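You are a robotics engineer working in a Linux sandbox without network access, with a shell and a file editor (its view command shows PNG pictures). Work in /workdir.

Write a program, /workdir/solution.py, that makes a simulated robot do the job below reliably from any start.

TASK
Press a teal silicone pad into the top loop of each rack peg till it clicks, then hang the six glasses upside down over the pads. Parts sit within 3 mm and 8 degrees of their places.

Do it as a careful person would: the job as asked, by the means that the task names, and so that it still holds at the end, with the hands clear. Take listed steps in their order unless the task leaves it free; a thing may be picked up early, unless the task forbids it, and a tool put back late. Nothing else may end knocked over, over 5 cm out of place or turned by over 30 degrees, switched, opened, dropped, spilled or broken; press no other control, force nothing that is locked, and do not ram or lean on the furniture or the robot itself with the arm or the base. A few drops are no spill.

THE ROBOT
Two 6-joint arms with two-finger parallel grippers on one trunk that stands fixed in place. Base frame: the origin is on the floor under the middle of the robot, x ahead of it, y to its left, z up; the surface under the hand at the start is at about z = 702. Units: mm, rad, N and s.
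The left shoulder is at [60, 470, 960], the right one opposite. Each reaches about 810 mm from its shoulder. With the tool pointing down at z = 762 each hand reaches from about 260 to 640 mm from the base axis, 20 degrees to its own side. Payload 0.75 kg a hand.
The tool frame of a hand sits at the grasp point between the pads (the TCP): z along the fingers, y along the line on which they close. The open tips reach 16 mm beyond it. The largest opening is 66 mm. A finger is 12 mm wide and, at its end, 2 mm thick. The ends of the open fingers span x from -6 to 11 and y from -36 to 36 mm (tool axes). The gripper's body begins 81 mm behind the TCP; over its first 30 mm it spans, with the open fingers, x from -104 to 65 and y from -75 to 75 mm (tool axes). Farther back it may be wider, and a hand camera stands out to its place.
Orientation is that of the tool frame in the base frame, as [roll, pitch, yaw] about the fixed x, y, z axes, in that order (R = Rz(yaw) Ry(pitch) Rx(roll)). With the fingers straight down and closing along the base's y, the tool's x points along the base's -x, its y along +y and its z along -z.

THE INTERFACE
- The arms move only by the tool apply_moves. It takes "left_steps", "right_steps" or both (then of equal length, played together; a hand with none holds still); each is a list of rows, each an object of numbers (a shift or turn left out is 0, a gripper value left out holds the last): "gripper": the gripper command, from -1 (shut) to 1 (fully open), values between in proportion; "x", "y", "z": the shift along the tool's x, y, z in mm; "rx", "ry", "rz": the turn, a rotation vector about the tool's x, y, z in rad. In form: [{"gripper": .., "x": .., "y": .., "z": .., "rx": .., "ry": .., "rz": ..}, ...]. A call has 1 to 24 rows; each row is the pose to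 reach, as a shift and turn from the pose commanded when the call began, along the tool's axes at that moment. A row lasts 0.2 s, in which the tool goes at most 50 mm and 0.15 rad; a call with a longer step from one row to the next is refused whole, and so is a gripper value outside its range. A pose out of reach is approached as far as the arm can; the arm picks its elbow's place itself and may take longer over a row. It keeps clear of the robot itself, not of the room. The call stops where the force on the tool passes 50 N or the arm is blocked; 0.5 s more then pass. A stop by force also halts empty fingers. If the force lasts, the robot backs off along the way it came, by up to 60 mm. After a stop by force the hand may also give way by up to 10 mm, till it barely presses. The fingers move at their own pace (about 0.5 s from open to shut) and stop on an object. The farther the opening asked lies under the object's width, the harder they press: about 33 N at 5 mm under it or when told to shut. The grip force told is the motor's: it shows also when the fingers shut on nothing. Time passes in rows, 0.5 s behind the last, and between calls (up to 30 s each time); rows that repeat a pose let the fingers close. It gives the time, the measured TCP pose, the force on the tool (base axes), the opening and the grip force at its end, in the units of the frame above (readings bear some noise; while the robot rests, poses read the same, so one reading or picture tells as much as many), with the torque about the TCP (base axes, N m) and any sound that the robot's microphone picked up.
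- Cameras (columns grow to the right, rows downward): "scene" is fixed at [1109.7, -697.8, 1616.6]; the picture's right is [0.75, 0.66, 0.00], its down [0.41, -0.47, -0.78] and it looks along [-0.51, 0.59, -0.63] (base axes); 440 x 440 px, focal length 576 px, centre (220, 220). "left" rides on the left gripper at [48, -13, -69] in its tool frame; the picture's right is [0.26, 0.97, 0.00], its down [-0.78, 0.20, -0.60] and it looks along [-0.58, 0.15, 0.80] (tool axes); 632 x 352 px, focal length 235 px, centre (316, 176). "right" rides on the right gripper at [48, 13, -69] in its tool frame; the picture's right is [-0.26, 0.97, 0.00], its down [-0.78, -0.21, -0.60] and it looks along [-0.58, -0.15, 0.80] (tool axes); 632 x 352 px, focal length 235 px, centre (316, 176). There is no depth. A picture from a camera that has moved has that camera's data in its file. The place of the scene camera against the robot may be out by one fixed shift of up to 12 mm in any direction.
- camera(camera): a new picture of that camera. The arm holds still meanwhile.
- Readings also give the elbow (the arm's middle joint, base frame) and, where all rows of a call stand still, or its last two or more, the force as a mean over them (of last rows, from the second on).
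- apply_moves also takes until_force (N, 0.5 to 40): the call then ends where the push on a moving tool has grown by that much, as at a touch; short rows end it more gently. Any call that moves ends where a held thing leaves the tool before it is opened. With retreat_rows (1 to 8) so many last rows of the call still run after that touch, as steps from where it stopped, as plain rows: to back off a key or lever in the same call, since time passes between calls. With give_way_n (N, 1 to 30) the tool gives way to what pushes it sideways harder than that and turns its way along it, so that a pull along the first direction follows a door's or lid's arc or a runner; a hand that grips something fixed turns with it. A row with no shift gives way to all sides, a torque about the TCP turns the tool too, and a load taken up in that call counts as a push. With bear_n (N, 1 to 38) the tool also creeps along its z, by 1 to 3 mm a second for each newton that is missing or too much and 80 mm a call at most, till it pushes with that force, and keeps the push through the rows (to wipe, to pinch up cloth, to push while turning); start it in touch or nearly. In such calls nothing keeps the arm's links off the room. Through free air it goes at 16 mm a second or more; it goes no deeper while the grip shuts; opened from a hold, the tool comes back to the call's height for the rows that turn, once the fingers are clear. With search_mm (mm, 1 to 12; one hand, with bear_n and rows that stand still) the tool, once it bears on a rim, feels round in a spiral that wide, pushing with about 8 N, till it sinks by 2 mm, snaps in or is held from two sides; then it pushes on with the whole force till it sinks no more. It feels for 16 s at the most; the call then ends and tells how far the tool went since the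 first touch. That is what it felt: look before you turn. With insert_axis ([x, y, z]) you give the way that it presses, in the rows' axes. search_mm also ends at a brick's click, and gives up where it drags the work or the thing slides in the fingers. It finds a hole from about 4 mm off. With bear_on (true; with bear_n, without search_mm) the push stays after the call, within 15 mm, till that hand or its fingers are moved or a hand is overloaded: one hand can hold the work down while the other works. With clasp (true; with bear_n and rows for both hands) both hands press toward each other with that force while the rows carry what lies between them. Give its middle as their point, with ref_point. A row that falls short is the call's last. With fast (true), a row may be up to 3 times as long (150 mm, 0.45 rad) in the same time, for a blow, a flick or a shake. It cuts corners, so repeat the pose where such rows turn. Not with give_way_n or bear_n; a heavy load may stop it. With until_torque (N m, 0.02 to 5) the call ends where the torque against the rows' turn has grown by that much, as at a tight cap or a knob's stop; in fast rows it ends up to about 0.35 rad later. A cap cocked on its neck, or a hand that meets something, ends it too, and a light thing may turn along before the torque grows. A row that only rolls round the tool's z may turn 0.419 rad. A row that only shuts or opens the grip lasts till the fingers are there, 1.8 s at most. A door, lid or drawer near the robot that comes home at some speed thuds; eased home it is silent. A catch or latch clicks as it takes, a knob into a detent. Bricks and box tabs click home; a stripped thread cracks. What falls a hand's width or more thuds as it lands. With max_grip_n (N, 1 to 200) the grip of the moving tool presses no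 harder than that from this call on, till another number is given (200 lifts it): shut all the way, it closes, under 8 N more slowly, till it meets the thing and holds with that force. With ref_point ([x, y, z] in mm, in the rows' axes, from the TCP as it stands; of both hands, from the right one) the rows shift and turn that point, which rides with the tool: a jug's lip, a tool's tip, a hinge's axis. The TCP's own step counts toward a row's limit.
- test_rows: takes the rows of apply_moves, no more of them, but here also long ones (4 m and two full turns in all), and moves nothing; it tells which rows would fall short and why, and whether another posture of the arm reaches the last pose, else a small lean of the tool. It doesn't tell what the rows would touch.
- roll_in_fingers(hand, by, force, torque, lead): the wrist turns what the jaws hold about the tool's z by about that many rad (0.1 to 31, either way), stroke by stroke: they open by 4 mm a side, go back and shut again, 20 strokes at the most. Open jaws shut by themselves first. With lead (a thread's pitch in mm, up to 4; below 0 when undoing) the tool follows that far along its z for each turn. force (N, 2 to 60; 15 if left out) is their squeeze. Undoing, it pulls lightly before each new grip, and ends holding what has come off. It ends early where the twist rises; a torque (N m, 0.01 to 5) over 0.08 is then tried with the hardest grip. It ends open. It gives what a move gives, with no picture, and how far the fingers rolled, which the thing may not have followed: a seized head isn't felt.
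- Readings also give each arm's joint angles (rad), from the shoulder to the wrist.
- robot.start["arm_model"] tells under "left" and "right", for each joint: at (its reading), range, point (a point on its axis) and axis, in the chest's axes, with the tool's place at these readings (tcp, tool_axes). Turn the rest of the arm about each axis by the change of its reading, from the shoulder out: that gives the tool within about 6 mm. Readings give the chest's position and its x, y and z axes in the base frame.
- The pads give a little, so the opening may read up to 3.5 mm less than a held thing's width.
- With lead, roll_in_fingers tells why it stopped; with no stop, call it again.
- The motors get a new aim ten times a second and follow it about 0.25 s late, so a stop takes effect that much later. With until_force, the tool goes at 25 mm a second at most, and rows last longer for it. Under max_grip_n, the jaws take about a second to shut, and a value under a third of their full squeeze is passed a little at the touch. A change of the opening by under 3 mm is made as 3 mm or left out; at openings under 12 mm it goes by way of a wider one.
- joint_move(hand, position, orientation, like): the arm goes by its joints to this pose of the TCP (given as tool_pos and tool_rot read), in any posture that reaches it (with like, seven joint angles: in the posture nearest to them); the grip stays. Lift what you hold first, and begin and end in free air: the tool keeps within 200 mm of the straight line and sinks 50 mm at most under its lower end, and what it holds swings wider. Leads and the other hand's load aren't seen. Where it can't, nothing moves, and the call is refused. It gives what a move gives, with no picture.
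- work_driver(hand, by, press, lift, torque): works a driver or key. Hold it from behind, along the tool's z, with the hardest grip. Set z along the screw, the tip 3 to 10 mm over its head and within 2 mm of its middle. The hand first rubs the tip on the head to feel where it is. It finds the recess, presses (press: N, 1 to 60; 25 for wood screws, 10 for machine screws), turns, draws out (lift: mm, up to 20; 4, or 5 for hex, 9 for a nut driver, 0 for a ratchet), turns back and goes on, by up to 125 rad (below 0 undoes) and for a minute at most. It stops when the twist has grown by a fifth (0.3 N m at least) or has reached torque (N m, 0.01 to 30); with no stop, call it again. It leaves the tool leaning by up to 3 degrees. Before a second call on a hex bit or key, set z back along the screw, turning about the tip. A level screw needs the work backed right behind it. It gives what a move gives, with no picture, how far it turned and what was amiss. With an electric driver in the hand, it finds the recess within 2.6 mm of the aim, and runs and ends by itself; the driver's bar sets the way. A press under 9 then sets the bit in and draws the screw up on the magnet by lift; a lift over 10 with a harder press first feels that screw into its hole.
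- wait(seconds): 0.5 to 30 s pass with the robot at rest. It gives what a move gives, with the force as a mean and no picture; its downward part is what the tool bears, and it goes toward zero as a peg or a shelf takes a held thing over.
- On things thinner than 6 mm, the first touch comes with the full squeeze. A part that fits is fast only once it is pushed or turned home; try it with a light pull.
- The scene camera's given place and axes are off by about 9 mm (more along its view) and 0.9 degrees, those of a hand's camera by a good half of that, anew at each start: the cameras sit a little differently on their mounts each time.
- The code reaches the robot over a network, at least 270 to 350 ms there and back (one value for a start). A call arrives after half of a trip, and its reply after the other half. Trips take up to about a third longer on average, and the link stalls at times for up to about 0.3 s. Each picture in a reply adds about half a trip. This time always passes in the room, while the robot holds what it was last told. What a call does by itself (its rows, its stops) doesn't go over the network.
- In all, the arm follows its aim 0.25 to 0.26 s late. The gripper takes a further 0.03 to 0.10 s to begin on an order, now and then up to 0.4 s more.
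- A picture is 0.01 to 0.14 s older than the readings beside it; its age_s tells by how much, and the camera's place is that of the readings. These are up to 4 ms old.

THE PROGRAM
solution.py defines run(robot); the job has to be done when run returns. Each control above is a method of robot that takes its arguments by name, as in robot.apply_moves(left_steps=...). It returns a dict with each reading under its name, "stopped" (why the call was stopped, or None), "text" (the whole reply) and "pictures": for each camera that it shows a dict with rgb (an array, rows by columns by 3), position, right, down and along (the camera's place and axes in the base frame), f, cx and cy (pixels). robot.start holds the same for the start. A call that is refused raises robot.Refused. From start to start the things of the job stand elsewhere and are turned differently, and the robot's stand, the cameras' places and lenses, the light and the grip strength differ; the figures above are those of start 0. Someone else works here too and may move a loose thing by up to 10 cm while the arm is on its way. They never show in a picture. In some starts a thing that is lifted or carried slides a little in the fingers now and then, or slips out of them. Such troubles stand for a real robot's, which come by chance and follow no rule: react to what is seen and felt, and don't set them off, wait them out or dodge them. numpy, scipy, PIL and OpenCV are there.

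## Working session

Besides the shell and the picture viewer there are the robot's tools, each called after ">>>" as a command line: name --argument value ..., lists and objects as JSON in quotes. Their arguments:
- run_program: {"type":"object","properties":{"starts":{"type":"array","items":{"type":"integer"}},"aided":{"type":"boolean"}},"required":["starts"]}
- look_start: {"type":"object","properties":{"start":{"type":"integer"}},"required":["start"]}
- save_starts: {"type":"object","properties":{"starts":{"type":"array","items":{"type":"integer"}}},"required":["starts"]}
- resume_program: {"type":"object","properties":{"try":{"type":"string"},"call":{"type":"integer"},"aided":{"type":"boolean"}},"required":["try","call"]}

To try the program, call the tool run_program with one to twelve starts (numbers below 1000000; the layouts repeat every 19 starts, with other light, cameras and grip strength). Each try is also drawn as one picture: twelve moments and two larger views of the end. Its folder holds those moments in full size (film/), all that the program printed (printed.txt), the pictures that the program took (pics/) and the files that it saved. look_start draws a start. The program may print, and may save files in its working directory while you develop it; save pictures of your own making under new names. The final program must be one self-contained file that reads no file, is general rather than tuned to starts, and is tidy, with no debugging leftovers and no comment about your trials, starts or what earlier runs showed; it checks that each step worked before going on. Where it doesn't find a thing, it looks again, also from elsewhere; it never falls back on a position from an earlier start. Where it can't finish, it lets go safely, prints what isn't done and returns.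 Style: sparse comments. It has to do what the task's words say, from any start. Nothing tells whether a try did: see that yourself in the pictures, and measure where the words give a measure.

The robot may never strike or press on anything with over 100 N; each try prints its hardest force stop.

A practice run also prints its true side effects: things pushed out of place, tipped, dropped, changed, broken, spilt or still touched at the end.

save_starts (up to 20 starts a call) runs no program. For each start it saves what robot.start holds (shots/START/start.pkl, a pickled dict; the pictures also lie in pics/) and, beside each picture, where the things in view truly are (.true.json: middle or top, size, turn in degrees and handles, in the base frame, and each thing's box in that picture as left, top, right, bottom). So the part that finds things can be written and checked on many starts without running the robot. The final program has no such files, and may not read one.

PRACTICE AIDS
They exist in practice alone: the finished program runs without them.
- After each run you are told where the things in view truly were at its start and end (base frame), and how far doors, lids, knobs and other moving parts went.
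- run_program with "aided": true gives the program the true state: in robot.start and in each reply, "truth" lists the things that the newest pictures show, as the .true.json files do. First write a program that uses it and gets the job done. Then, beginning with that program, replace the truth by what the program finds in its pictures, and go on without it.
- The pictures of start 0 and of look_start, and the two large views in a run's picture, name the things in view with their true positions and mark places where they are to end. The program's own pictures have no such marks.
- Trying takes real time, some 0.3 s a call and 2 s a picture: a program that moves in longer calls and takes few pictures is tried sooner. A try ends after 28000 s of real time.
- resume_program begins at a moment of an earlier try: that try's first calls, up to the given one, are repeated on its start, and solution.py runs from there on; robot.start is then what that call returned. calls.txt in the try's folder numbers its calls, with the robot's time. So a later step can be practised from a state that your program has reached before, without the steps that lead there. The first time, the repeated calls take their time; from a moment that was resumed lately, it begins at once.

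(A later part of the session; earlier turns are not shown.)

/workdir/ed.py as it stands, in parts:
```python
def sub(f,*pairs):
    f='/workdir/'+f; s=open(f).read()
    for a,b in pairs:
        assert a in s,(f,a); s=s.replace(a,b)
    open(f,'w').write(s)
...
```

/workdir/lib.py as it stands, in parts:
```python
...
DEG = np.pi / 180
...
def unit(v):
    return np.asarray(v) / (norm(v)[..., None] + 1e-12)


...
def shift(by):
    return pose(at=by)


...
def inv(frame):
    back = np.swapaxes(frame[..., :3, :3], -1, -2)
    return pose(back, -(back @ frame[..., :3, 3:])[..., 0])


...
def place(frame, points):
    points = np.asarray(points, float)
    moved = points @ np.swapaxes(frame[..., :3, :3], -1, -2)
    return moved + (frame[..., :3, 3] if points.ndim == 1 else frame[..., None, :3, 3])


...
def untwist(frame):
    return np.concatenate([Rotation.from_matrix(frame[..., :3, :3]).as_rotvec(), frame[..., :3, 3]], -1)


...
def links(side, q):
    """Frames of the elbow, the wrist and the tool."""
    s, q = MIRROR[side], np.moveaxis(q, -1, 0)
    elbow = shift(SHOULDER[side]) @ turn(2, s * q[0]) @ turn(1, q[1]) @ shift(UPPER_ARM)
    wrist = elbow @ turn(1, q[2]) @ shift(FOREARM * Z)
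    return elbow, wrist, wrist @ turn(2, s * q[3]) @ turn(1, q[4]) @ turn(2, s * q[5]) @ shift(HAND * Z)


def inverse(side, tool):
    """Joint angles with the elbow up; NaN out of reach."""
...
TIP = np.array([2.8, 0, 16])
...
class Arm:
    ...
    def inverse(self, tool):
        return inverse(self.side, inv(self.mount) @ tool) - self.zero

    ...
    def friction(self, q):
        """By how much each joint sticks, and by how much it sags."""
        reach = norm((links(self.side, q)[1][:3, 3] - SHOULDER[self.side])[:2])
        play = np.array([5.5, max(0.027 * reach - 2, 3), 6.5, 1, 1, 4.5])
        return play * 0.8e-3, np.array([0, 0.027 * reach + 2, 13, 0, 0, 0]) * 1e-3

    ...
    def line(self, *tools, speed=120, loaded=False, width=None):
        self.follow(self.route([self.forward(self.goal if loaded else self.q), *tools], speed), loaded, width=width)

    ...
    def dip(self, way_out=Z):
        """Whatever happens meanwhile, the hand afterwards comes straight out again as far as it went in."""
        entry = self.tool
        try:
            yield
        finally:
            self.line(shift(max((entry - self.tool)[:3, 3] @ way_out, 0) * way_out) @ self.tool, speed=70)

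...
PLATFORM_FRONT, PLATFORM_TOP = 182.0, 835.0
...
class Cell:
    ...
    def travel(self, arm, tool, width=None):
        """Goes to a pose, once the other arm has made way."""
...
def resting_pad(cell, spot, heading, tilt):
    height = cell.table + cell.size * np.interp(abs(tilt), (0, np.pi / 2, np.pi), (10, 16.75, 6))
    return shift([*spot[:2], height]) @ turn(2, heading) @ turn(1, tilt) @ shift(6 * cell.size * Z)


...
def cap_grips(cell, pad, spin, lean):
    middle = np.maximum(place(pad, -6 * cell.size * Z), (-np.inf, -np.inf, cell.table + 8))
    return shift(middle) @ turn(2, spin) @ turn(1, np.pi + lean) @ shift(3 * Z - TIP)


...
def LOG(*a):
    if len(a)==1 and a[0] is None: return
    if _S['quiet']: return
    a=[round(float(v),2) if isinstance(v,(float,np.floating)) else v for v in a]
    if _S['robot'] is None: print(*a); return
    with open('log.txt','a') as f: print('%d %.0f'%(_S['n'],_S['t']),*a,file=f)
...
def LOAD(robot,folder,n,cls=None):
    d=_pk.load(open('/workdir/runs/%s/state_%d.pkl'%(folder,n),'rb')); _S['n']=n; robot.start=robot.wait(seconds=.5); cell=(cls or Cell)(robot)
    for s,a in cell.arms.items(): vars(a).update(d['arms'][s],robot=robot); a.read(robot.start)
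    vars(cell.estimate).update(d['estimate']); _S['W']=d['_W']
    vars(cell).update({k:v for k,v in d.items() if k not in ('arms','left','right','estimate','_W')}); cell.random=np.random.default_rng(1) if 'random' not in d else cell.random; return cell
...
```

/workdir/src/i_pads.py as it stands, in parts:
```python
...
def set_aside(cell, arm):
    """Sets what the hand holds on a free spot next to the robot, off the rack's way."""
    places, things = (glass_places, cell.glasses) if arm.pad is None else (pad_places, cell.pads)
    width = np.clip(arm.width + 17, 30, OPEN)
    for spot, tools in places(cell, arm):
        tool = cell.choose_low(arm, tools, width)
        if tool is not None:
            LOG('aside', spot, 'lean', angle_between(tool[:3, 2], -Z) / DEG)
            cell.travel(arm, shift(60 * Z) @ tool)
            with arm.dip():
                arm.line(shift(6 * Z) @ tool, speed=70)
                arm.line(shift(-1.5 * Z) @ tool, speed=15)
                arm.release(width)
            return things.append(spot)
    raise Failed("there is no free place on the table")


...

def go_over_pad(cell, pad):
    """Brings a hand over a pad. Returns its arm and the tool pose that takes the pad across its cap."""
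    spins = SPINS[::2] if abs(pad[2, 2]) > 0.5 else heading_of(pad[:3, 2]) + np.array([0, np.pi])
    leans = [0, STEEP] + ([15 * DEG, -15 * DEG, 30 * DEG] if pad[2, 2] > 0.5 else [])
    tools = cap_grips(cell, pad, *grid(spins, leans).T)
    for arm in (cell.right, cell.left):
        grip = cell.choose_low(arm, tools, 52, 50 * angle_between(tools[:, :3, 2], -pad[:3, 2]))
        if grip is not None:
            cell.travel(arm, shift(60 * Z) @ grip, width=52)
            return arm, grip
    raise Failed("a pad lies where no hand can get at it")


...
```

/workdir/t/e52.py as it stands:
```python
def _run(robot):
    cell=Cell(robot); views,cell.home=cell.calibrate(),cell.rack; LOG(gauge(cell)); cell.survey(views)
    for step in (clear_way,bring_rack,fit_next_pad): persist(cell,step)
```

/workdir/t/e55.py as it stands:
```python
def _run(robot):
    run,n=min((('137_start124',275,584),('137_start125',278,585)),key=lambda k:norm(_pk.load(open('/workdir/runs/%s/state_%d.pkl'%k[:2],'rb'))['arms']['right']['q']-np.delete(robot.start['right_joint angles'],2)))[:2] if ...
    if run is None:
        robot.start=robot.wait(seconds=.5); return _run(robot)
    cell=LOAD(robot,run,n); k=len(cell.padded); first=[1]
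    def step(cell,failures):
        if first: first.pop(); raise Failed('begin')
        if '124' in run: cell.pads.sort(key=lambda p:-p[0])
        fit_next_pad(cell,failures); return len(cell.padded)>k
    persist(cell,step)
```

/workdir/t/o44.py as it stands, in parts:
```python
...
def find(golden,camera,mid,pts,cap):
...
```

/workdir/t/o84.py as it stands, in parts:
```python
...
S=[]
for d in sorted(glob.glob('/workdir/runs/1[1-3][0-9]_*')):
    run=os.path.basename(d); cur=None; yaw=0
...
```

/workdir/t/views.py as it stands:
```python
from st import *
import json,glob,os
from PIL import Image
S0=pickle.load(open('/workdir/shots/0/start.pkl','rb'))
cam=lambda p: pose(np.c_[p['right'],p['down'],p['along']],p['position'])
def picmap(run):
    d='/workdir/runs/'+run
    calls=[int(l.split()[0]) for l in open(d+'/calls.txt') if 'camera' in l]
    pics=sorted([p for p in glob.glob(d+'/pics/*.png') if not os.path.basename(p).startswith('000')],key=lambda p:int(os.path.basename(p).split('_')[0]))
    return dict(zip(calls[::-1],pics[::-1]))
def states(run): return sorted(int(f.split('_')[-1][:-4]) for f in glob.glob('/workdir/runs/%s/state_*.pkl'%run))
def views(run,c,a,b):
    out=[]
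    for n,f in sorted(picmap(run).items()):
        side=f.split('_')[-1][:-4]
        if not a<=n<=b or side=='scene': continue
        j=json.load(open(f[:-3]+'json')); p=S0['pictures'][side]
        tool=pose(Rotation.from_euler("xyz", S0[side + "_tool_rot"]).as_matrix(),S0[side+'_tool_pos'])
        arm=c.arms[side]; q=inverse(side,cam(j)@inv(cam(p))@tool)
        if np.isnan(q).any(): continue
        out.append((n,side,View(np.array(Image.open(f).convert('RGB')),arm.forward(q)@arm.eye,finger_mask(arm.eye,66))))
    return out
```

>>> resume_program --try "137_start125" --call 278 --aided true

```text
start 125: the program ran to its end; ended at 724 s after 69 calls; force stops 0; side effects: drip tray was pushed out of place; picture: runs/140_start125/film.png
truly, at the start (base frame, mm): embossed glass middle [374.0, 344.0, 765.0], turned 13.0 degrees; embossed glass middle [484.0, 480.0, 765.0], turned 41.0 degrees; embossed glass middle [411.0, 224.0, 765.0], turned 152.0 degrees; embossed glass middle [538.0, 189.0, 765.0], turned 22.0 degrees; embossed glass middle [731.0, 272.0, 765.0], turned 90.0 degrees; embossed glass middle [628.0, 191.0, 765.0], turned 89.0 degrees; silicone pad middle [441.0, -390.0, 721.0], turned -172.0 degrees; silicone pad middle [388.0, -39.0, 721.0], turned -12.0 degrees; silicone pad middle [332.0, -385.0, 721.0], turned -34.0 degrees; silicone pad middle [484.0, -301.0, 721.0], turned 178.0 degrees; silicone pad middle [535.0, -239.0, 721.0], turned 91.0 degrees; silicone pad middle [389.0, -174.0, 721.0], turned -17.0 degrees; glass rack middle [557.0, -36.0, 828.0], turned -84.0 degrees; drip tray middle [557.0, -36.0, 721.0], turned -84.0 degrees
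truly, at the end (base frame, mm): embossed glass middle [374.0, 344.0, 765.0], turned 13.0 degrees; embossed glass middle [484.0, 480.0, 765.0], turned 41.0 degrees; embossed glass middle [411.0, 224.0, 765.0], turned 152.0 degrees; embossed glass middle [538.0, 189.0, 765.0], turned 22.0 degrees; embossed glass middle [731.0, 272.0, 765.0], turned 90.0 degrees; embossed glass middle [628.0, 191.0, 765.0], turned 89.0 degrees; silicone pad middle [256.0, -60.0, 721.0], turned -117.0 degrees; silicone pad middle [277.0, -470.0, 721.0], turned -14.0 degrees; silicone pad middle [255.0, -130.0, 721.0], turned -7.0 degrees; silicone pad middle [484.0, -196.0, 883.0], turned 139.0 degrees; silicone pad middle [433.0, -276.0, 883.0], turned 5.0 degrees; silicone pad middle [255.0, 2.0, 721.0], turned 5.0 degrees; glass rack middle [384.0, -235.0, 828.0], turned -122.0 degrees; drip tray middle [384.0, -235.0, 721.0], turned -122.0 degrees; folded paper middle [565.0, -336.0, 719.0], its own corners [[562.0, -273.0, 726.0], [561.0, -399.0, 713.0], [568.0, -399.0, 713.0], [567.0, -273.0, 726.0]], 100% lying open; folded paper middle [614.0, -382.0, 716.0], its own corners [[626.0, -321.0, 713.0], [596.0, -441.0, 721.0], [603.0, -443.0, 721.0], [632.0, -322.0, 714.0]], 100% lying open
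truly, parts that move: tea box flap turns from 0 (shut) to 160 (open) degrees: 107 at the start, 107 to 107 on the way, 107 at the end
```

>>> resume_program --try "137_start124" --call 275 --aided true

```text
start 124: the program ran to its end; ended at 776 s after 105 calls; force stops 0; side effects: drip tray was pushed out of place; picture: runs/141_start124/film.png
truly, at the start (base frame, mm): embossed glass middle [374.0, 408.0, 751.0], turned -100.0 degrees; embossed glass middle [483.0, 389.0, 751.0], turned -54.0 degrees; embossed glass middle [373.0, 155.0, 751.0], turned -68.0 degrees; embossed glass middle [503.0, 240.0, 751.0], turned 36.0 degrees; embossed glass middle [645.0, 448.0, 751.0], turned 47.0 degrees; embossed glass middle [652.0, 301.0, 751.0], turned 125.0 degrees; silicone pad middle [395.0, -20.0, 707.0], turned 86.0 degrees; silicone pad middle [444.0, -307.0, 707.0], turned -135.0 degrees; silicone pad middle [348.0, -147.0, 707.0], turned 157.0 degrees; silicone pad middle [509.0, -147.0, 707.0], turned 121.0 degrees; silicone pad middle [443.0, -72.0, 707.0], turned 106.0 degrees; silicone pad middle [472.0, -220.0, 707.0], turned 3.0 degrees; glass rack middle [561.0, 56.0, 813.0], turned -80.0 degrees; drip tray middle [561.0, 56.0, 706.0], turned -80.0 degrees; folded paper middle [591.0, -243.0, 704.0], its own corners [[584.0, -180.0, 712.0], [593.0, -306.0, 699.0], [600.0, -306.0, 699.0], [589.0, -180.0, 712.0]], 100% lying open; folded paper middle [679.0, -166.0, 705.0], its own corners [[628.0, -230.0, 703.0], [714.0, -166.0, 699.0], [674.0, -131.0, 699.0], [624.0, -226.0, 703.0]], 100% lying open
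truly, at the end (base frame, mm): embossed glass middle [374.0, 408.0, 751.0], turned -100.0 degrees; embossed glass middle [483.0, 389.0, 751.0], turned -54.0 degrees; embossed glass middle [373.0, 155.0, 751.0], turned -68.0 degrees; embossed glass middle [503.0, 240.0, 751.0], turned 36.0 degrees; embossed glass middle [645.0, 448.0, 751.0], turned 47.0 degrees; embossed glass middle [652.0, 301.0, 751.0], turned 125.0 degrees; silicone pad middle [394.0, -346.0, 869.0], turned -176.0 degrees; silicone pad middle [179.0, -13.0, 707.0], turned 164.0 degrees; silicone pad middle [471.0, -174.0, 869.0], turned 2.0 degrees; silicone pad middle [432.0, -261.0, 869.0], turned -81.0 degrees; glass rack middle [378.0, -227.0, 813.0], turned -114.0 degrees; drip tray middle [377.0, -226.0, 706.0], turned -114.0 degrees; crisp box middle [549.0, -493.0, 722.0], turned -101.0 degrees; folded paper middle [591.0, -243.0, 704.0], its own corners [[584.0, -180.0, 712.0], [593.0, -306.0, 699.0], [600.0, -306.0, 699.0], [589.0, -180.0, 712.0]], 100% lying open; folded paper middle [645.0, -285.0, 702.0], its own corners [[652.0, -223.0, 699.0], [631.0, -346.0, 706.0], [638.0, -347.0, 706.0], [657.0, -224.0, 699.0]], 100% lying open; folded paper middle [663.0, -320.0, 710.0], its own corners [[600.0, -333.0, 710.0], [728.0, -313.0, 712.0], [727.0, -306.0, 711.0], [599.0, -328.0, 709.0]], 100% lying open
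truly, parts that move: tea box flap turns from 0 (shut) to 160 (open) degrees: 155.1 at the start, 155.1 to 155.1 on the way, 155.1 at the end; bottle flip cap turns from 0 (shut) to 150 (open) degrees: 128 at the start, 128 to 128 on the way, 128 at the end
```

```bash
cd /workdir; ./L 140 | cut -c1-150; ./L 141 | cut -c1-150
```

```text
/workdir/runs/140_start125
279 587 FAILED begin
282 593 find [42, 174, 171, 45]
282 593 true glass rack [383.0, -233.0, 828.0] est-true [2.04 -1.98 -1.98] tilt 0 yaw -122.0
307 643 survey 12 pads [[279.0, -468.0], [260.0, 2.0], [260.0, -59.0], [258.0, -129.0], [559.0, -169.0]] glasses [[630.0, 192.0], [540.0, 188.0], [414
310 651 lies [25.47 -32.87 7.88 -9.39 -0.27 -0.94] [0.84, 1.0] [44]
310 651 perched [25.79 -33.13 8.08 -8.89 -0.49 0.03]
312 654 lies [-3.56 -8.84 -0. -6.51 3. -1.36] [1.0, 1.0] [44]
312 654 perched [-29.27 24.47 -4.92 2.68 2.45 -2.77]
315 659 between [-0.31 0.35 1.33] 0.5
316 661 gripped 32.6
318 664 held [-1.26 0.74 2.44] 0.61 32.6
318 664 aside [324. -29. 730.86] lean 8.63
325 680 pad right [335.03 -25.38 730.14] [11.03 3.62 -0.73] 1.0 lean 0.0 
328 685 between [-0.3 0.09 0.21] 1.0
329 687 gripped 30.7
331 690 held [0.36 -0.07 -0.79] 0.94 30.7
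331 690 press 1 44 -0.0 [7.46] 0.44
335 699 held [-0.73 0.11 0.98] 1.0 32.3
340 708 touch [0.64 -0.27 3.41]
341 710 push 5 [1. -0.1 3.11] [1.2 0.6 14.2] 32.3
342 712 push 12 [0.95 -0.2 3.03] [4.3 1.8 18.7] 32.3
343 714 push 19 [0.94 -0.3 3.02] [-0.2 0.9 24. ] 32.3
344 716 ! None snap
344 716 push 26 [0.72 -0.47 1.84] [0.1 0.3 28.7] 32.3
/workdir/runs/141_start124
276 586 FAILED begin
278 589 find [25, 183, 182, 23]
278 589 true glass rack [376.0, -226.0, 813.0] est-true [-0. 0.2 -0.38] tilt 0 yaw -115.0
309 647 survey 15 pads [[269.0, -403.0], [292.0, -470.0], [257.0, -107.0], [182.0, -13.0]] glasses [[486.0, 388.0], [378.0, 406.0], [648.0, 446.0], [6
313 659 ! right hand out of reach, approached as far as the arm can row 19 (row 19: the arm would meet the robot's body; short by 18.0 mm and 0.017 ra
314 659 pad right [181.23 -14.37 715.71] [-0.82 -1.81 -0.03] 0.74 lean 41.0 
315 661 ! right hand out of reach, approached as far as the arm can row 1 (row 1: the arm would meet the robot's body; short by 4.0 mm and 0.0 rad)
316 662 ! right hand out of reach, approached as far as the arm can row 1 (row 1: the arm would meet the robot's body; short by 4.0 mm and 0.0 rad)
317 663 ! right hand out of reach, approached as far as the arm can row 1 (row 1: the arm would meet the robot's body; short by 4.0 mm and 0.0 rad)
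318 664 ! right hand out of reach, approached as far as the arm can row 1 (row 1: the arm would meet the robot's body; short by 4.0 mm and 0.0 rad)
319 665 ! right hand out of reach, approached as far as the arm can row 1 (row 1: the arm would meet the robot's body; short by 4.0 mm and 0.0 rad)
320 666 ! right hand out of reach, approached as far as the arm can row 1 (row 1: the arm would meet the robot's body; short by 4.0 mm and 0.0 rad)
321 667 ! right hand out of reach, approached as far as the arm can row 1 (row 1: the arm would meet the robot's body; short by 4.0 mm and 0.0 rad)
322 668 ! right hand out of reach, approached as far as the arm can row 1 (row 1: the arm would meet the robot's body; short by 4.0 mm and 0.0 rad)
323 669 ! right hand out of reach, approached as far as the arm can row 1 (row 1: the arm would meet the robot's body; short by 4.0 mm and 0.0 rad)
324 670 ! right hand out of reach, approached as far as the arm can row 1 (row 1: the arm would meet the robot's body; short by 4.0 mm and 0.0 rad)
325 671 ! right hand out of reach, approached as far as the arm can row 1 (row 1: the arm would meet the robot's body; short by 4.0 mm and 0.0 rad)
326 672 ! right hand out of reach, approached as far as the arm can row 1 (row 1: the arm would meet the robot's body; short by 4.0 mm and 0.0 rad)
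327 673 ! right hand out of reach, approached as far as the arm can row 1 (row 1: the arm would meet the robot's body; short by 4.0 mm and 0.0 rad)
328 674 ! right hand out of reach, approached as far as the arm can row 1 (row 1: the arm would meet the robot's body; short by 4.0 mm and 0.0 rad)
328 674 settle 12 [-67.49 -12.34 94.55]
329 674 between [0.06 0.31 -0.32] 0.74
330 676 gripped 0.0
332 677 held [0. 0. 0.] 0.0 0.0
332 677 FAILED a pad doesn't sit right between the fingers
334 682 find [19, 191, 192, 46]
334 682 true glass rack [376.0, -226.0, 813.0] est-true [0.79 -0.24 -0.75] tilt 0 yaw -115.0
358 733 survey 9 pads [[258.0, -107.0], [182.0, -14.0], [269.0, -404.0], [292.0, -470.0]] glasses [[486.0, 388.0], [378.0, 406.0], [377.0, 154.0], [50
362 742 pad right [257.75 -106.58 715.57] [-0.41 0.04 -0.22] 0.9 lean 0.0 
366 748 between [-1.2 -0.35 1. ] 0.98
367 750 gripped 31.4
369 753 held [0.55 -0.21 -0.85] 1.0 31.4
369 753 press 2 44 145.0 [7.08] 0.8
372 761 held [0.05 0.05 -0.08] 0.94 31.4
376 768 touch [1.51 -0.51 4.75]
377 770 ! None snap
377 770 push 5 [2.1 -0.37 3.55] [-2.4 -1.2 14. ] 32.6
```

```bash
cd /workdir && cat > t/e56.py <<'E'
def _run(robot):
    cell=LOAD(robot,'137_start124',275); arm=cell.right
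    origin = inv(links(arm.side, arm.q + arm.lean - arm.friction(arm.q)[1])[2])
    for y in (-14,-400):
      for lean in (41,60):
        for up in (0,20,40,60):
          out=[]
          for x in (215,200,190,180,170,158):
            g=shift(up*Z)@cap_grips(cell,resting_pad(cell,np.array([x,y,0.]),0,0),0.,lean*DEG)
            rows=[dict(zip(("rx","ry","rz","x","y","z"),untwist(origin@links(arm.side,arm.inverse(t))[2]).tolist())) for t in (shift([80,0,90])@g,g)]
            try:
                r=robot.test_rows(right_steps=rows); t=r['text']; out.append((x,t[t.find('row 2'):][:75] if 'row 2' in t else t[:30]))
            except Exception as e: out.append((x,str(e)[:30]))
          LOG(y,lean,up,[(x,t.replace("the arm would meet the robot's",'')) for x,t in out])
E
python build.py t/e56.py
```

```text
(no output)
```

>>> resume_program --try "137_start124" --call 275

```text
start 124: the program crashed; ended at 593 s after 25 calls; force stops 0; side effects: drip tray was pushed out of place; picture: runs/142_start124/film.png
truly, at the start (base frame, mm): embossed glass middle [374.0, 408.0, 751.0], turned -100.0 degrees; embossed glass middle [483.0, 389.0, 751.0], turned -54.0 degrees; embossed glass middle [373.0, 155.0, 751.0], turned -68.0 degrees; embossed glass middle [503.0, 240.0, 751.0], turned 36.0 degrees; embossed glass middle [645.0, 448.0, 751.0], turned 47.0 degrees; embossed glass middle [652.0, 301.0, 751.0], turned 125.0 degrees; silicone pad middle [395.0, -20.0, 707.0], turned 86.0 degrees; silicone pad middle [444.0, -307.0, 707.0], turned -135.0 degrees; silicone pad middle [348.0, -147.0, 707.0], turned 157.0 degrees; silicone pad middle [509.0, -147.0, 707.0], turned 121.0 degrees; silicone pad middle [443.0, -72.0, 707.0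], turned 106.0 degrees; silicone pad middle [472.0, -220.0, 707.0], turned 3.0 degrees; glass rack middle [561.0, 56.0, 813.0], turned -80.0 degrees; drip tray middle [561.0, 56.0, 706.0], turned -80.0 degrees; folded paper middle [591.0, -243.0, 704.0], its own corners [[584.0, -180.0, 712.0], [593.0, -306.0, 699.0], [600.0, -306.0, 699.0], [589.0, -180.0, 712.0]], 100% lying open; folded paper middle [679.0, -166.0, 705.0], its own corners [[628.0, -230.0, 703.0], [714.0, -166.0, 699.0], [674.0, -131.0, 699.0], [624.0, -226.0, 703.0]], 100% lying open
truly, at the end (base frame, mm): embossed glass middle [374.0, 408.0, 751.0], turned -100.0 degrees; embossed glass middle [483.0, 389.0, 751.0], turned -54.0 degrees; embossed glass middle [373.0, 155.0, 751.0], turned -68.0 degrees; embossed glass middle [503.0, 240.0, 751.0], turned 36.0 degrees; embossed glass middle [645.0, 448.0, 751.0], turned 47.0 degrees; embossed glass middle [652.0, 301.0, 751.0], turned 125.0 degrees; silicone pad middle [254.0, -106.0, 707.0], turned -166.0 degrees; silicone pad middle [179.0, -13.0, 707.0], turned 164.0 degrees; silicone pad middle [470.0, -175.0, 869.0], turned 1.0 degrees; silicone pad middle [430.0, -261.0, 869.0], turned -82.0 degrees; glass rack middle [376.0, -226.0, 813.0], turned -115.0 degrees; drip tray middle [376.0, -225.0, 706.0], turned -115.0 degrees; crisp box middle [549.0, -493.0, 722.0], turned -101.0 degrees; folded paper middle [591.0, -243.0, 704.0], its own corners [[584.0, -180.0, 712.0], [593.0, -306.0, 699.0], [600.0, -306.0, 699.0], [589.0, -180.0, 712.0]], 100% lying open; folded paper middle [645.0, -285.0, 702.0], its own corners [[652.0, -223.0, 699.0], [631.0, -346.0, 706.0], [638.0, -347.0, 706.0], [657.0, -224.0, 699.0]], 100% lying open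; folded paper middle [663.0, -320.0, 710.0], its own corners [[600.0, -333.0, 710.0], [728.0, -313.0, 712.0], [727.0, -306.0, 711.0], [599.0, -328.0, 709.0]], 100% lying open
  r = _umath_linalg.det(a, signature=signature)
Traceback (most recent call last):
  File "solution.py", line 2227, in run
    def run(robot): _run(Spy(robot))
                    ~~~~^^^^^^^^^^^^
  File "solution.py", line 2281, in _run
    rows=[dict(zip(("rx","ry","rz","x","y","z"),untwist(origin@links(arm.side,arm.inverse(t))[2]).tolist())) for t in (shift([80,0,90])@g,g)]
                                                ~~~~~~~^^^^^^^^^^^^^^^^^^^^^^^^^^^^^^^^^^^^^^^^^^
  File "solution.py", line 72, in untwist
    return np.concatenate([Rotation.from_matrix(frame[..., :3, :3]).as_rotvec(), frame[..., :3, 3]], -1)
                           ~~~~~~~~~~~~~~~~~~~~^^^^^^^^^^^^^^^^^^^^
  File "scipy/spatial/transform/_rotation.pyx", line 1159, in scipy.spatial.transform._rotation.Rotation.from_matrix
numpy.linalg.LinAlgError: SVD did not converge
```

```bash
cd /workdir; cut -c1-400 runs/142*/log.txt
```

```text
277 586   ! every row is in reach 
278 586   ! every row is in reach 
279 586   ! every row is in reach 
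280 586   ! every row is in reach 
281 586   ! every row is in reach 
282 586 -14 41 0 [(215, 'every row is in reach'), (200, 'every row is in reach'), (190, 'every row is in reach'), (180, 'every row is in reach'), (170, 'every row is in reach'), (158, 'row 2 (row 2:  body; short by 15.0 mm and 0.0')]
283 586   ! every row is in reach 
284 586   ! every row is in reach 
285 586   ! every row is in reach 
286 586   ! every row is in reach 
288 586 -14 41 20 [(215, 'every row is in reach'), (200, 'every row is in reach'), (190, 'every row is in reach'), (180, 'every row is in reach'), (170, 'row 2 (row 2:  body; short by 4.0 mm and 0.0 '), (158, 'row 2 (row 2:  body; short by 50.0 mm and 0.0')]
289 586   ! every row is in reach 
290 586   ! every row is in reach 
291 586   ! every row is in reach 
294 586 -14 41 40 [(215, 'every row is in reach'), (200, 'every row is in reach'), (190, 'every row is in reach'), (180, 'row 2 (row 2:  body; short by 6.0 mm and 0.0 '), (170, 'row 2 (row 2:  body; short by 33.0 mm and 0.0'), (158, 'row 2 (row 2:  body; short by 50.0 mm and 0.0')]
295 586   ! every row is in reach 
296 586   ! every row is in reach 
297 586   ! every row is in reach 
300 586 -14 41 60 [(215, 'every row is in reach'), (200, 'every row is in reach'), (190, 'every row is in reach'), (180, 'row 2 (row 2:  body; short by 18.0 mm and 0.0'), (170, 'row 2 (row 2:  body; short by 33.0 mm and 0.0'), (158, 'row 2 (row 2:  body; short by 50.0 mm and 0.0')]
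```

```bash
cd /workdir && python - <<'E'
from ed import *
sub('src/i_pads.py',('def go_over_pad','''def way_up(grip):
    """Straight up, but slanting out from under the edge of the robot's platform."""
    return Z + np.clip((PLATFORM_FRONT + 25 - place(grip, TIP)[0]) / 40, 0, 1) * X


def go_over_pad'''),
('cell.travel(arm, shift(60 * Z) @ grip, width=52)','cell.travel(arm, shift(60 * way_up(grip)) @ grip, width=52)'),
('''    with arm.dip():
        arm.line(shift(25 * Z) @ grip, shift(1.5 * Z) @ grip, speed=70)''','''    with arm.dip(unit(way_up(grip))):
        arm.line(shift(25 * way_up(grip)) @ grip, shift(1.5 * Z) @ grip, speed=70)'''))
E
python build.py t/e55.py
```

```text
(no output)
```

>>> resume_program --try "137_start124" --call 275 --aided true

```text
start 124: the program ran to its end; ended at 723 s after 70 calls; force stops 0; side effects: drip tray was pushed out of place; picture: runs/143_start124/film.png
truly, at the start (base frame, mm): embossed glass middle [374.0, 408.0, 751.0], turned -100.0 degrees; embossed glass middle [483.0, 389.0, 751.0], turned -54.0 degrees; embossed glass middle [373.0, 155.0, 751.0], turned -68.0 degrees; embossed glass middle [503.0, 240.0, 751.0], turned 36.0 degrees; embossed glass middle [645.0, 448.0, 751.0], turned 47.0 degrees; embossed glass middle [652.0, 301.0, 751.0], turned 125.0 degrees; silicone pad middle [395.0, -20.0, 707.0], turned 86.0 degrees; silicone pad middle [444.0, -307.0, 707.0], turned -135.0 degrees; silicone pad middle [348.0, -147.0, 707.0], turned 157.0 degrees; silicone pad middle [509.0, -147.0, 707.0], turned 121.0 degrees; silicone pad middle [443.0, -72.0, 707.0], turned 106.0 degrees; silicone pad middle [472.0, -220.0, 707.0], turned 3.0 degrees; glass rack middle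 [561.0, 56.0, 813.0], turned -80.0 degrees; drip tray middle [561.0, 56.0, 706.0], turned -80.0 degrees; folded paper middle [591.0, -243.0, 704.0], its own corners [[584.0, -180.0, 712.0], [593.0, -306.0, 699.0], [600.0, -306.0, 699.0], [589.0, -180.0, 712.0]], 100% lying open; folded paper middle [679.0, -166.0, 705.0], its own corners [[628.0, -230.0, 703.0], [714.0, -166.0, 699.0], [674.0, -131.0, 699.0], [624.0, -226.0, 703.0]], 100% lying open
truly, at the end (base frame, mm): embossed glass middle [374.0, 408.0, 751.0], turned -100.0 degrees; embossed glass middle [483.0, 389.0, 751.0], turned -54.0 degrees; embossed glass middle [373.0, 155.0, 751.0], turned -68.0 degrees; embossed glass middle [503.0, 240.0, 751.0], turned 36.0 degrees; embossed glass middle [645.0, 448.0, 751.0], turned 47.0 degrees; embossed glass middle [652.0, 301.0, 751.0], turned 125.0 degrees; silicone pad middle [392.0, -346.0, 869.0], turned 36.0 degrees; silicone pad middle [254.0, -106.0, 707.0], turned -166.0 degrees; silicone pad middle [255.0, -29.0, 707.0], turned 154.0 degrees; silicone pad middle [470.0, -175.0, 869.0], turned 2.0 degrees; silicone pad middle [266.0, -402.0, 707.0], turned -150.0 degrees; silicone pad middle [430.0, -261.0, 869.0], turned -82.0 degrees; glass rack middle [376.0, -226.0, 813.0], turned -115.0 degrees; drip tray middle [376.0, -225.0, 706.0], turned -115.0 degrees; crisp box middle [549.0, -493.0, 722.0], turned -101.0 degrees; folded paper middle [591.0, -243.0, 704.0], its own corners [[584.0, -180.0, 712.0], [593.0, -306.0, 699.0], [600.0, -306.0, 699.0], [589.0, -180.0, 712.0]], 100% lying open
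truly, parts that move: tea box flap turns from 0 (shut) to 160 (open) degrees: 155.1 at the start, 155.1 to 155.1 on the way, 155.1 at the end; bottle flip cap turns from 0 (shut) to 150 (open) degrees: 128 at the start, 128 to 128 on the way, 128 at the end
```

```bash
cd /workdir; ./L 143 | cut -c1-130; python build.py t/e52.py
```

```text
/workdir/runs/143_start124
276 586 FAILED begin
278 589 find [21, 176, 177, 38]
278 589 true glass rack [376.0, -226.0, 813.0] est-true [0.15 0.95 -0.32] tilt 0 yaw -115.0
309 647 survey 15 pads [[269.0, -403.0], [292.0, -470.0], [258.0, -107.0], [182.0, -12.0]] glasses [[378.0, 406.0], [486.0, 386.0]
314 660 pad right [181.12 -13.53 716.2 ] [-0.91 -1.08 -0.07] 0.88 lean 41.0 
317 664 between [0.34 -0.01 0.37] 1.0
318 666 gripped 31.4
320 669 held [-0.02 -0.21 0.26] 1.0 31.4
320 669 aside [258. -29. 716.27] lean 40.79
320 669 detour 0.38
325 682 detour 0.44
328 691 pad right [291.39 -469.08 716.37] [-0.55 0.62 0.1 ] 1.0 lean 15.0 
332 697 between [0.22 -0.06 0.28] 1.0
333 699 gripped 31.4
335 702 held [0.17 -0.21 -0.61] 1.0 31.4
335 702 press 2 44 30.0 [7.46] 0.76
338 708 held [0.02 -0.15 -0.05] 0.97 31.4
340 713 touch [-0.32 -0.19 3.2 ]
341 715 push 5 [0.09 0.13 1.33] [2.8 -0.1 11.2] 32.6
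342 717 ! None snap
342 717 push 12 [-0.27 -0.18 0.32] [2.3 -0.2 15.3] 32.6
```

>>> run_program --starts '[121,125,140,137,118,142]' --aided true

```text
start 121: the program crashed; ended at 1613 s after 769 calls; force stops 0; side effects: drip tray was pushed out of place; picture: runs/144_start121/film.png
truly, at the start (base frame, mm): embossed glass middle [473.0, 445.0, 747.0], turned 47.0 degrees; embossed glass middle [676.0, 390.0, 747.0], turned -178.0 degrees; embossed glass middle [382.0, 210.0, 747.0], turned 95.0 degrees; embossed glass middle [612.0, 133.0, 747.0], turned 13.0 degrees; embossed glass middle [651.0, 253.0, 747.0], turned 76.0 degrees; embossed glass middle [533.0, 236.0, 747.0], turned 7.0 degrees; silicone pad middle [541.0, -317.0, 703.0], turned 0.0 degrees; silicone pad middle [436.0, -158.0, 703.0], turned 127.0 degrees; silicone pad middle [285.0, -168.0, 703.0], turned -75.0 degrees; silicone pad middle [459.0, -297.0, 703.0], turned -115.0 degrees; silicone pad middle [443.0, -237.0, 703.0], turned -88.0 degrees; silicone pad middle [550.0, -384.0, 703.0], turned -99.0 degrees; glass rack middle [578.0, -60.0, 810.0], turned -83.0 degrees; drip tray middle [578.0, -60.0, 703.0], turned -83.0 degrees
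truly, at the end (base frame, mm): embossed glass middle [473.0, 445.0, 747.0], turned 47.0 degrees; embossed glass middle [676.0, 390.0, 747.0], turned -178.0 degrees; embossed glass middle [382.0, 210.0, 747.0], turned 95.0 degrees; embossed glass middle [612.0, 133.0, 747.0], turned 13.0 degrees; embossed glass middle [651.0, 253.0, 747.0], turned 76.0 degrees; embossed glass middle [533.0, 236.0, 747.0], turned 7.0 degrees; silicone pad middle [291.0, -436.0, 712.0], turned -160.0 degrees; silicone pad middle [400.0, -107.0, 865.0], turned 144.0 degrees; silicone pad middle [345.0, -184.0, 865.0], turned 10.0 degrees; silicone pad middle [450.0, -258.0, 865.0], turned -38.0 degrees; silicone pad middle [505.0, -180.0, 865.0], turned -169.0 degrees; silicone pad middle [397.0, -334.0, 865.0], turned -94.0 degrees; glass rack middle [403.0, -214.0, 810.0], turned -125.0 degrees; drip tray middle [403.0, -215.0, 703.0], turned -125.0 degrees; crisp box middle [534.0, -607.0, 718.0], turned -104.0 degrees; folded paper middle [591.0, -360.0, 701.0], its own corners [[587.0, -297.0, 708.0], [589.0, -423.0, 695.0], [596.0, -423.0, 695.0], [592.0, -297.0, 708.0]], 100% lying open
truly, parts that move: tea box flap turns from 0 (shut) to 160 (open) degrees: 119.5 at the start, 119.5 to 119.5 on the way, 119.5 at the end
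Traceback (most recent call last):
  File "solution.py", line 2232, in run
    def run(robot): _run(Spy(robot))
                    ~~~~^^^^^^^^^^^^
  File "solution.py", line 2279, in _run
    for step in (clear_way,bring_rack,fit_next_pad): persist(cell,step)
                                                     ~~~~~~~^^^^^^^^^^^
  File "solution.py", line 2120, in persist
    if step(cell, failures):
       ~~~~^^^^^^^^^^^^^^^^
  File "solution.py", line 1510, in fit_next_pad
    arm = take_pad(cell, -failures % len(cell.pads))
  File "solution.py", line 1399, in take_pad
    return lift_pad(cell, arm, pad, shift(moved) @ grip)
  File "solution.py", line 1378, in lift_pad
    raise Failed("a pad has moved")
<run_path>.Failed: a pad has moved

start 125: the program ran to its end; ended at 714 s after 342 calls; force stops 0; side effects: drip tray was pushed out of place; picture: runs/144_start125/film.png
truly, at the start (base frame, mm): embossed glass middle [374.0, 344.0, 765.0], turned 13.0 degrees; embossed glass middle [484.0, 480.0, 765.0], turned 41.0 degrees; embossed glass middle [411.0, 224.0, 765.0], turned 152.0 degrees; embossed glass middle [538.0, 189.0, 765.0], turned 22.0 degrees; embossed glass middle [731.0, 272.0, 765.0], turned 90.0 degrees; embossed glass middle [628.0, 191.0, 765.0], turned 89.0 degrees; silicone pad middle [441.0, -390.0, 721.0], turned -172.0 degrees; silicone pad middle [388.0, -39.0, 721.0], turned -12.0 degrees; silicone pad middle [332.0, -385.0, 721.0], turned -34.0 degrees; silicone pad middle [484.0, -301.0, 721.0], turned 178.0 degrees; silicone pad middle [535.0, -239.0, 721.0], turned 91.0 degrees; silicone pad middle [389.0, -174.0, 721.0], turned -17.0 degrees; glass rack middle [557.0, -36.0, 828.0], turned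 -84.0 degrees; drip tray middle [557.0, -36.0, 721.0], turned -84.0 degrees
truly, at the end (base frame, mm): embossed glass middle [374.0, 344.0, 765.0], turned 13.0 degrees; embossed glass middle [484.0, 480.0, 765.0], turned 41.0 degrees; embossed glass middle [411.0, 224.0, 765.0], turned 152.0 degrees; embossed glass middle [538.0, 189.0, 765.0], turned 22.0 degrees; embossed glass middle [731.0, 272.0, 765.0], turned 90.0 degrees; embossed glass middle [628.0, 191.0, 765.0], turned 89.0 degrees; silicone pad middle [327.0, -206.0, 883.0], turned -61.0 degrees; silicone pad middle [384.0, -354.0, 883.0], turned -58.0 degrees; silicone pad middle [277.0, -285.0, 883.0], turned -16.0 degrees; silicone pad middle [486.0, -195.0, 883.0], turned 150.0 degrees; silicone pad middle [435.0, -275.0, 883.0], turned 87.0 degrees; silicone pad middle [378.0, -126.0, 883.0], turned -15.0 degrees; glass rack middle [385.0, -233.0, 828.0], turned -123.0 degrees; drip tray middle [386.0, -233.0, 721.0], turned -123.0 degrees; folded paper middle [565.0, -336.0, 719.0], its own corners [[562.0, -273.0, 726.0], [561.0, -399.0, 713.0], [568.0, -399.0, 713.0], [567.0, -273.0, 726.0]], 100% lying open; folded paper middle [614.0, -382.0, 716.0], its own corners [[626.0, -321.0, 713.0], [596.0, -441.0, 721.0], [603.0, -443.0, 721.0], [632.0, -322.0, 714.0]], 100% lying open
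truly, parts that move: tea box flap turns from 0 (shut) to 160 (open) degrees: 107 at the start, 107 to 107 on the way, 107 at the end

start 140: the program ran to its end; ended at 731 s after 347 calls; force stops 0; side effects: drip tray was pushed out of place; picture: runs/144_start140/film.png
truly, at the start (base frame, mm): embossed glass middle [473.0, 445.0, 747.0], turned 47.0 degrees; embossed glass middle [676.0, 390.0, 747.0], turned -178.0 degrees; embossed glass middle [382.0, 210.0, 747.0], turned 95.0 degrees; embossed glass middle [612.0, 133.0, 747.0], turned 13.0 degrees; embossed glass middle [651.0, 253.0, 747.0], turned 76.0 degrees; embossed glass middle [533.0, 237.0, 747.0], turned 7.0 degrees; silicone pad middle [542.0, -317.0, 703.0], turned 0.0 degrees; silicone pad middle [436.0, -158.0, 703.0], turned 127.0 degrees; silicone pad middle [285.0, -167.0, 703.0], turned -75.0 degrees; silicone pad middle [459.0, -297.0, 703.0], turned -115.0 degrees; silicone pad middle [443.0, -237.0, 703.0], turned -88.0 degrees; silicone pad middle [550.0, -384.0, 703.0], turned -99.0 degrees; glass rack middle [578.0, -60.0, 810.0], turned -83.0 degrees; folded paper middle [591.0, -360.0, 701.0], its own corners [[587.0, -297.0, 708.0], [589.0, -423.0, 695.0], [596.0, -423.0, 695.0], [592.0, -297.0, 708.0]], 100% lying open; drip tray middle [578.0, -60.0, 703.0], turned -83.0 degrees; folded paper middle [679.0, -283.0, 701.0], its own corners [[621.0, -342.0, 695.0], [714.0, -287.0, 695.0], [678.0, -249.0, 695.0], [618.0, -338.0, 695.0]], 100% lying open
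truly, at the end (base frame, mm): embossed glass middle [473.0, 445.0, 747.0], turned 47.0 degrees; embossed glass middle [676.0, 390.0, 747.0], turned -178.0 degrees; embossed glass middle [382.0, 210.0, 747.0], turned 95.0 degrees; embossed glass middle [612.0, 133.0, 747.0], turned 13.0 degrees; embossed glass middle [651.0, 253.0, 747.0], turned 76.0 degrees; embossed glass middle [533.0, 237.0, 747.0], turned 7.0 degrees; silicone pad middle [432.0, -217.0, 865.0], turned 7.0 degrees; silicone pad middle [502.0, -153.0, 865.0], turned 23.0 degrees; silicone pad middle [277.0, -186.0, 865.0], turned -91.0 degrees; silicone pad middle [345.0, -123.0, 865.0], turned -32.0 degrees; silicone pad middle [415.0, -59.0, 865.0], turned -66.0 degrees; silicone pad middle [363.0, -280.0, 865.0], turned -78.0 degrees; glass rack middle [395.0, -164.0, 810.0], turned -138.0 degrees; drip tray middle [395.0, -164.0, 703.0], turned -138.0 degrees; folded paper middle [591.0, -360.0, 701.0], its own corners [[587.0, -297.0, 708.0], [589.0, -423.0, 695.0], [596.0, -423.0, 695.0], [592.0, -297.0, 708.0]], 100% lying open
truly, parts that move: tea box flap turns from 0 (shut) to 160 (open) degrees: 119.5 at the start, 119.5 to 119.5 on the way, 119.5 at the end

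start 137: the program ran to its end; ended at 683 s after 315 calls; force stops 0; side effects: drip tray was pushed out of place; picture: runs/144_start137/film.png
truly, at the start (base frame, mm): embossed glass middle [339.0, 394.0, 750.0], turned -60.0 degrees; embossed glass middle [605.0, 467.0, 750.0], turned 13.0 degrees; embossed glass middle [403.0, 272.0, 750.0], turned 17.0 degrees; embossed glass middle [528.0, 153.0, 750.0], turned 37.0 degrees; embossed glass middle [530.0, 330.0, 750.0], turned 91.0 degrees; embossed glass middle [618.0, 228.0, 750.0], turned 114.0 degrees; silicone pad middle [541.0, -408.0, 706.0], turned 120.0 degrees; silicone pad middle [449.0, -84.0, 706.0], turned -94.0 degrees; silicone pad middle [425.0, -298.0, 706.0], turned -165.0 degrees; silicone pad middle [454.0, -168.0, 706.0], turned 59.0 degrees; silicone pad middle [658.0, -192.0, 706.0], turned -17.0 degrees; silicone pad middle [582.0, -270.0, 706.0], turned -53.0 degrees; glass rack middle [594.0, -22.0, 812.0], turned -74.0 degrees
truly, at the end (base frame, mm): embossed glass middle [339.0, 394.0, 750.0], turned -60.0 degrees; embossed glass middle [605.0, 467.0, 750.0], turned 13.0 degrees; embossed glass middle [403.0, 272.0, 750.0], turned 17.0 degrees; embossed glass middle [528.0, 153.0, 750.0], turned 37.0 degrees; embossed glass middle [530.0, 330.0, 750.0], turned 91.0 degrees; embossed glass middle [618.0, 228.0, 750.0], turned 114.0 degrees; silicone pad middle [340.0, -117.0, 868.0], turned -53.0 degrees; silicone pad middle [498.0, -136.0, 868.0], turned 26.0 degrees; silicone pad middle [405.0, -48.0, 868.0], turned 117.0 degrees; silicone pad middle [275.0, -184.0, 868.0], turned 95.0 degrees; silicone pad middle [368.0, -273.0, 868.0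], turned 84.0 degrees; silicone pad middle [432.0, -205.0, 868.0], turned -7.0 degrees; glass rack middle [392.0, -155.0, 812.0], turned -134.0 degrees; drip tray middle [393.0, -154.0, 705.0], turned -134.0 degrees
truly, parts that move: tea box flap turns from 0 (shut) to 160 (open) degrees: 136.7 at the start, 136.7 to 136.7 on the way, 136.7 at the end; bottle flip cap turns from 0 (shut) to 150 (open) degrees: 138.2 at the start, 138.2 to 138.2 on the way, 138.2 at the end

start 118: the program ran to its end; ended at 839 s after 391 calls; force stops 0; side effects: drip tray was pushed out of place; picture: runs/144_start118/film.png
truly, at the start (base frame, mm): embossed glass middle [339.0, 394.0, 750.0], turned -60.0 degrees; embossed glass middle [605.0, 467.0, 750.0], turned 13.0 degrees; embossed glass middle [403.0, 272.0, 750.0], turned 17.0 degrees; embossed glass middle [528.0, 153.0, 750.0], turned 37.0 degrees; embossed glass middle [530.0, 330.0, 750.0], turned 91.0 degrees; embossed glass middle [618.0, 228.0, 750.0], turned 114.0 degrees; silicone pad middle [541.0, -408.0, 706.0], turned 120.0 degrees; silicone pad middle [449.0, -84.0, 706.0], turned -94.0 degrees; silicone pad middle [425.0, -298.0, 706.0], turned -165.0 degrees; silicone pad middle [454.0, -168.0, 706.0], turned 59.0 degrees; silicone pad middle [658.0, -192.0, 706.0], turned -17.0 degrees; silicone pad middle [582.0, -270.0, 706.0], turned -53.0 degrees; glass rack middle [594.0, -22.0, 812.0], turned -74.0 degrees; drip tray middle [594.0, -22.0, 705.0], turned -74.0 degrees
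truly, at the end (base frame, mm): embossed glass middle [339.0, 394.0, 750.0], turned -60.0 degrees; embossed glass middle [605.0, 467.0, 750.0], turned 13.0 degrees; embossed glass middle [403.0, 272.0, 750.0], turned 17.0 degrees; embossed glass middle [528.0, 153.0, 750.0], turned 37.0 degrees; embossed glass middle [530.0, 330.0, 750.0], turned 91.0 degrees; embossed glass middle [618.0, 228.0, 750.0], turned 114.0 degrees; silicone pad middle [275.0, -186.0, 868.0], turned 161.0 degrees; silicone pad middle [499.0, -144.0, 868.0], turned 31.0 degrees; silicone pad middle [408.0, -54.0, 868.0], turned 108.0 degrees; silicone pad middle [431.0, -211.0, 868.0], turned 115.0 degrees; silicone pad middle [341.0, -121.0, 868.0], turned 102.0 degrees; silicone pad middle [365.0, -277.0, 868.0], turned -44.0 degrees; glass rack middle [392.0, -160.0, 812.0], turned -135.0 degrees; drip tray middle [392.0, -160.0, 705.0], turned -135.0 degrees
truly, parts that move: tea box flap turns from 0 (shut) to 160 (open) degrees: 136.7 at the start, 136.7 to 136.7 on the way, 136.7 at the end

start 142: the program ran to its end; ended at 815 s after 388 calls; force stops 0; side effects: drip tray was pushed out of place; picture: runs/144_start142/film.png
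truly, at the start (base frame, mm): embossed glass middle [459.0, 292.0, 764.0], turned -23.0 degrees; embossed glass middle [584.0, 236.0, 764.0], turned -82.0 degrees; embossed glass middle [435.0, 168.0, 764.0], turned -66.0 degrees; embossed glass middle [403.0, -25.0, 764.0], turned -168.0 degrees; embossed glass middle [708.0, 176.0, 764.0], turned 45.0 degrees; embossed glass middle [639.0, 39.0, 764.0], turned 82.0 degrees; silicone pad middle [406.0, -121.0, 720.0], turned 60.0 degrees; silicone pad middle [400.0, -209.0, 720.0], turned -142.0 degrees; silicone pad middle [198.0, -437.0, 720.0], turned -70.0 degrees; silicone pad middle [461.0, -389.0, 720.0], turned -159.0 degrees; silicone pad middle [387.0, -373.0, 720.0], turned 40.0 degrees; silicone pad middle [374.0, -303.0, 720.0], turned -49.0 degrees; glass rack middle [560.0, -154.0, 826.0], turned -97.0 degrees; drip tray middle [560.0, -154.0, 719.0], turned -97.0 degrees; folded paper middle [502.0, -448.0, 717.0], its own corners [[513.0, -386.0, 724.0], [485.0, -509.0, 712.0], [492.0, -511.0, 712.0], [518.0, -387.0, 724.0]], 100% lying open
truly, at the end (base frame, mm): embossed glass middle [459.0, 292.0, 764.0], turned -23.0 degrees; embossed glass middle [584.0, 236.0, 764.0], turned -82.0 degrees; embossed glass middle [435.0, 168.0, 764.0], turned -66.0 degrees; embossed glass middle [403.0, -25.0, 764.0], turned -168.0 degrees; embossed glass middle [708.0, 176.0, 764.0], turned 45.0 degrees; embossed glass middle [639.0, 39.0, 764.0], turned 82.0 degrees; silicone pad middle [420.0, -129.0, 882.0], turned 89.0 degrees; silicone pad middle [507.0, -223.0, 882.0], turned -138.0 degrees; silicone pad middle [350.0, -193.0, 882.0], turned -138.0 degrees; silicone pad middle [368.0, -351.0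, 882.0], turned -122.0 degrees; silicone pad middle [437.0, -288.0, 882.0], turned 13.0 degrees; silicone pad middle [282.0, -256.0, 882.0], turned -38.0 degrees; glass rack middle [400.0, -234.0, 826.0], turned -137.0 degrees; drip tray middle [401.0, -234.0, 719.0], turned -138.0 degrees; folded paper middle [502.0, -448.0, 717.0], its own corners [[513.0, -386.0, 724.0], [485.0, -509.0, 712.0], [492.0, -511.0, 712.0], [518.0, -387.0, 724.0]], 100% lying open; folded paper middle [541.0, -504.0, 715.0], its own corners [[566.0, -447.0, 712.0], [510.0, -558.0, 719.0], [517.0, -561.0, 719.0], [571.0, -449.0, 712.0]], 100% lying open
truly, parts that move: tea box flap turns from 0 (shut) to 160 (open) degrees: 109.4 at the start, 109.4 to 109.4 on the way, 109.4 at the end
```

```bash
cd /workdir; ./F 144 | grep -v slide:; grep -H lies runs/144*/log.txt | sed 's/  */ /g' | cut -c14-; cd t; sed -i 's/1\[1-3\]\[0-9\]_/1[1-4][0-9]_/' o84.py; python - <<'E'
from o84 import *
from collections import defaultdict
D=defaultdict(list)
for s in S:
    if s['run'][:3]=='144' and s['seq']: D[s['run']].append('%s%d/n%d/z%.1f%s'%('tip' if s['w']==14 else '',s['seq'][-1][0],sum(q[0]==0 for q in s['seq']),s['seq'][-1][1][2],'' if s['snap'] else '!'))
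for k,v in D.items(): print(k,' '.join(v))
E
```

```text
== 144_start118
== 144_start121
210 468 FAILED a pad sits askew on its loop
304 664 FAILED a pad sits askew on its loop
535 1136 FAILED a pad has moved
573 1214 FAILED a pad has moved
613 1294 FAILED a pad has moved
650 1370 FAILED a pad has moved
693 1457 FAILED a pad has moved
731 1535 FAILED a pad has moved
769 1613 FAILED a pad has moved
== 144_start125
== 144_start137
== 144_start140
== 144_start142
277 591 FAILED a pad has moved
t118/log.txt:319 694 lies [-1.89 -1.1 0. -0.88 0.04 0.38] [0.97, 0.88] [1]
t118/log.txt:321 696 lies [-1.19 -4.5 0. -1.33 -0.32 0. ] [0.94, 0.92] [0]
t118/log.txt:324 702 lies [-0.43 2.24 0. -0.01 0.29 0.99] [1.0, 1.0] [0]
t121/log.txt:209 464 lies [ -0.85 -2.31 0. -0.02 -13.19 6.06] [0.95, 0.42] [0]
t121/log.txt:303 660 lies [ 7.63 6.39 -0. 2.26 4.4 8.05] [0.77, 0.83] [3]
t121/log.txt:392 843 lies [ 1.33 -1.48 0. 0.04 -0.23 0.97] [1.0, 0.88] [0]
t121/log.txt:394 845 lies [ 3.88 -1.06 -0. 0.04 -0.66 0.67] [0.91, 0.78] [0]
t121/log.txt:397 850 lies [ 1.82 -1.42 -0. 0.52 0.28 1.25] [1.0, 1.0] [0]
t121/log.txt:448 945 lies [ 3.12 -9.02 -0. -1.72 -1.17 0.22] [0.97, 1.0] [0]
t121/log.txt:450 947 lies [ 2.62 -7.34 -0. -1.51 -0.98 0.32] [1.0, 0.97] [0]
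t121/log.txt:453 952 lies [ 3.35 -1.59 -0. 0.12 -0.61 1.04] [1.0, 1.0] [0]
144_start118 19/n2/z2.5 33/n2/z1.2 26/n2/z1.2 39/n1/z2.0! tip33/n1/z0.7 19/n1/z2.5 19/n2/z3.2
144_start121 33/n1/z-20.9! 26/n2/z-0.2 33/n1/z-21.0! 33/n1/z-0.6 33/n2/z-0.7! tip33/n1/z-0.3 26/n2/z-2.5! tip26/n1/z0.5 33/n1/z-2.5
144_start125 19/n1/z2.2 26/n1/z2.4 19/n1/z1.3 33/n1/z0.5 26/n1/z2.0 19/n2/z3.3
144_start137 19/n1/z0.6 19/n1/z0.4 5/n1/z0.8 39/n1/z-0.2 12/n1/z-0.0 12/n1/z3.7
144_start140 39/n1/z-0.4 26/n2/z2.2 19/n1/z4.4 26/n2/z2.4 26/n1/z1.4 26/n2/z2.2
144_start142 19/n2/z4.2 26/n2/z1.6 19/n1/z2.6 26/n1/z1.8 26/n1/z0.9 19/n2/z3.3
```

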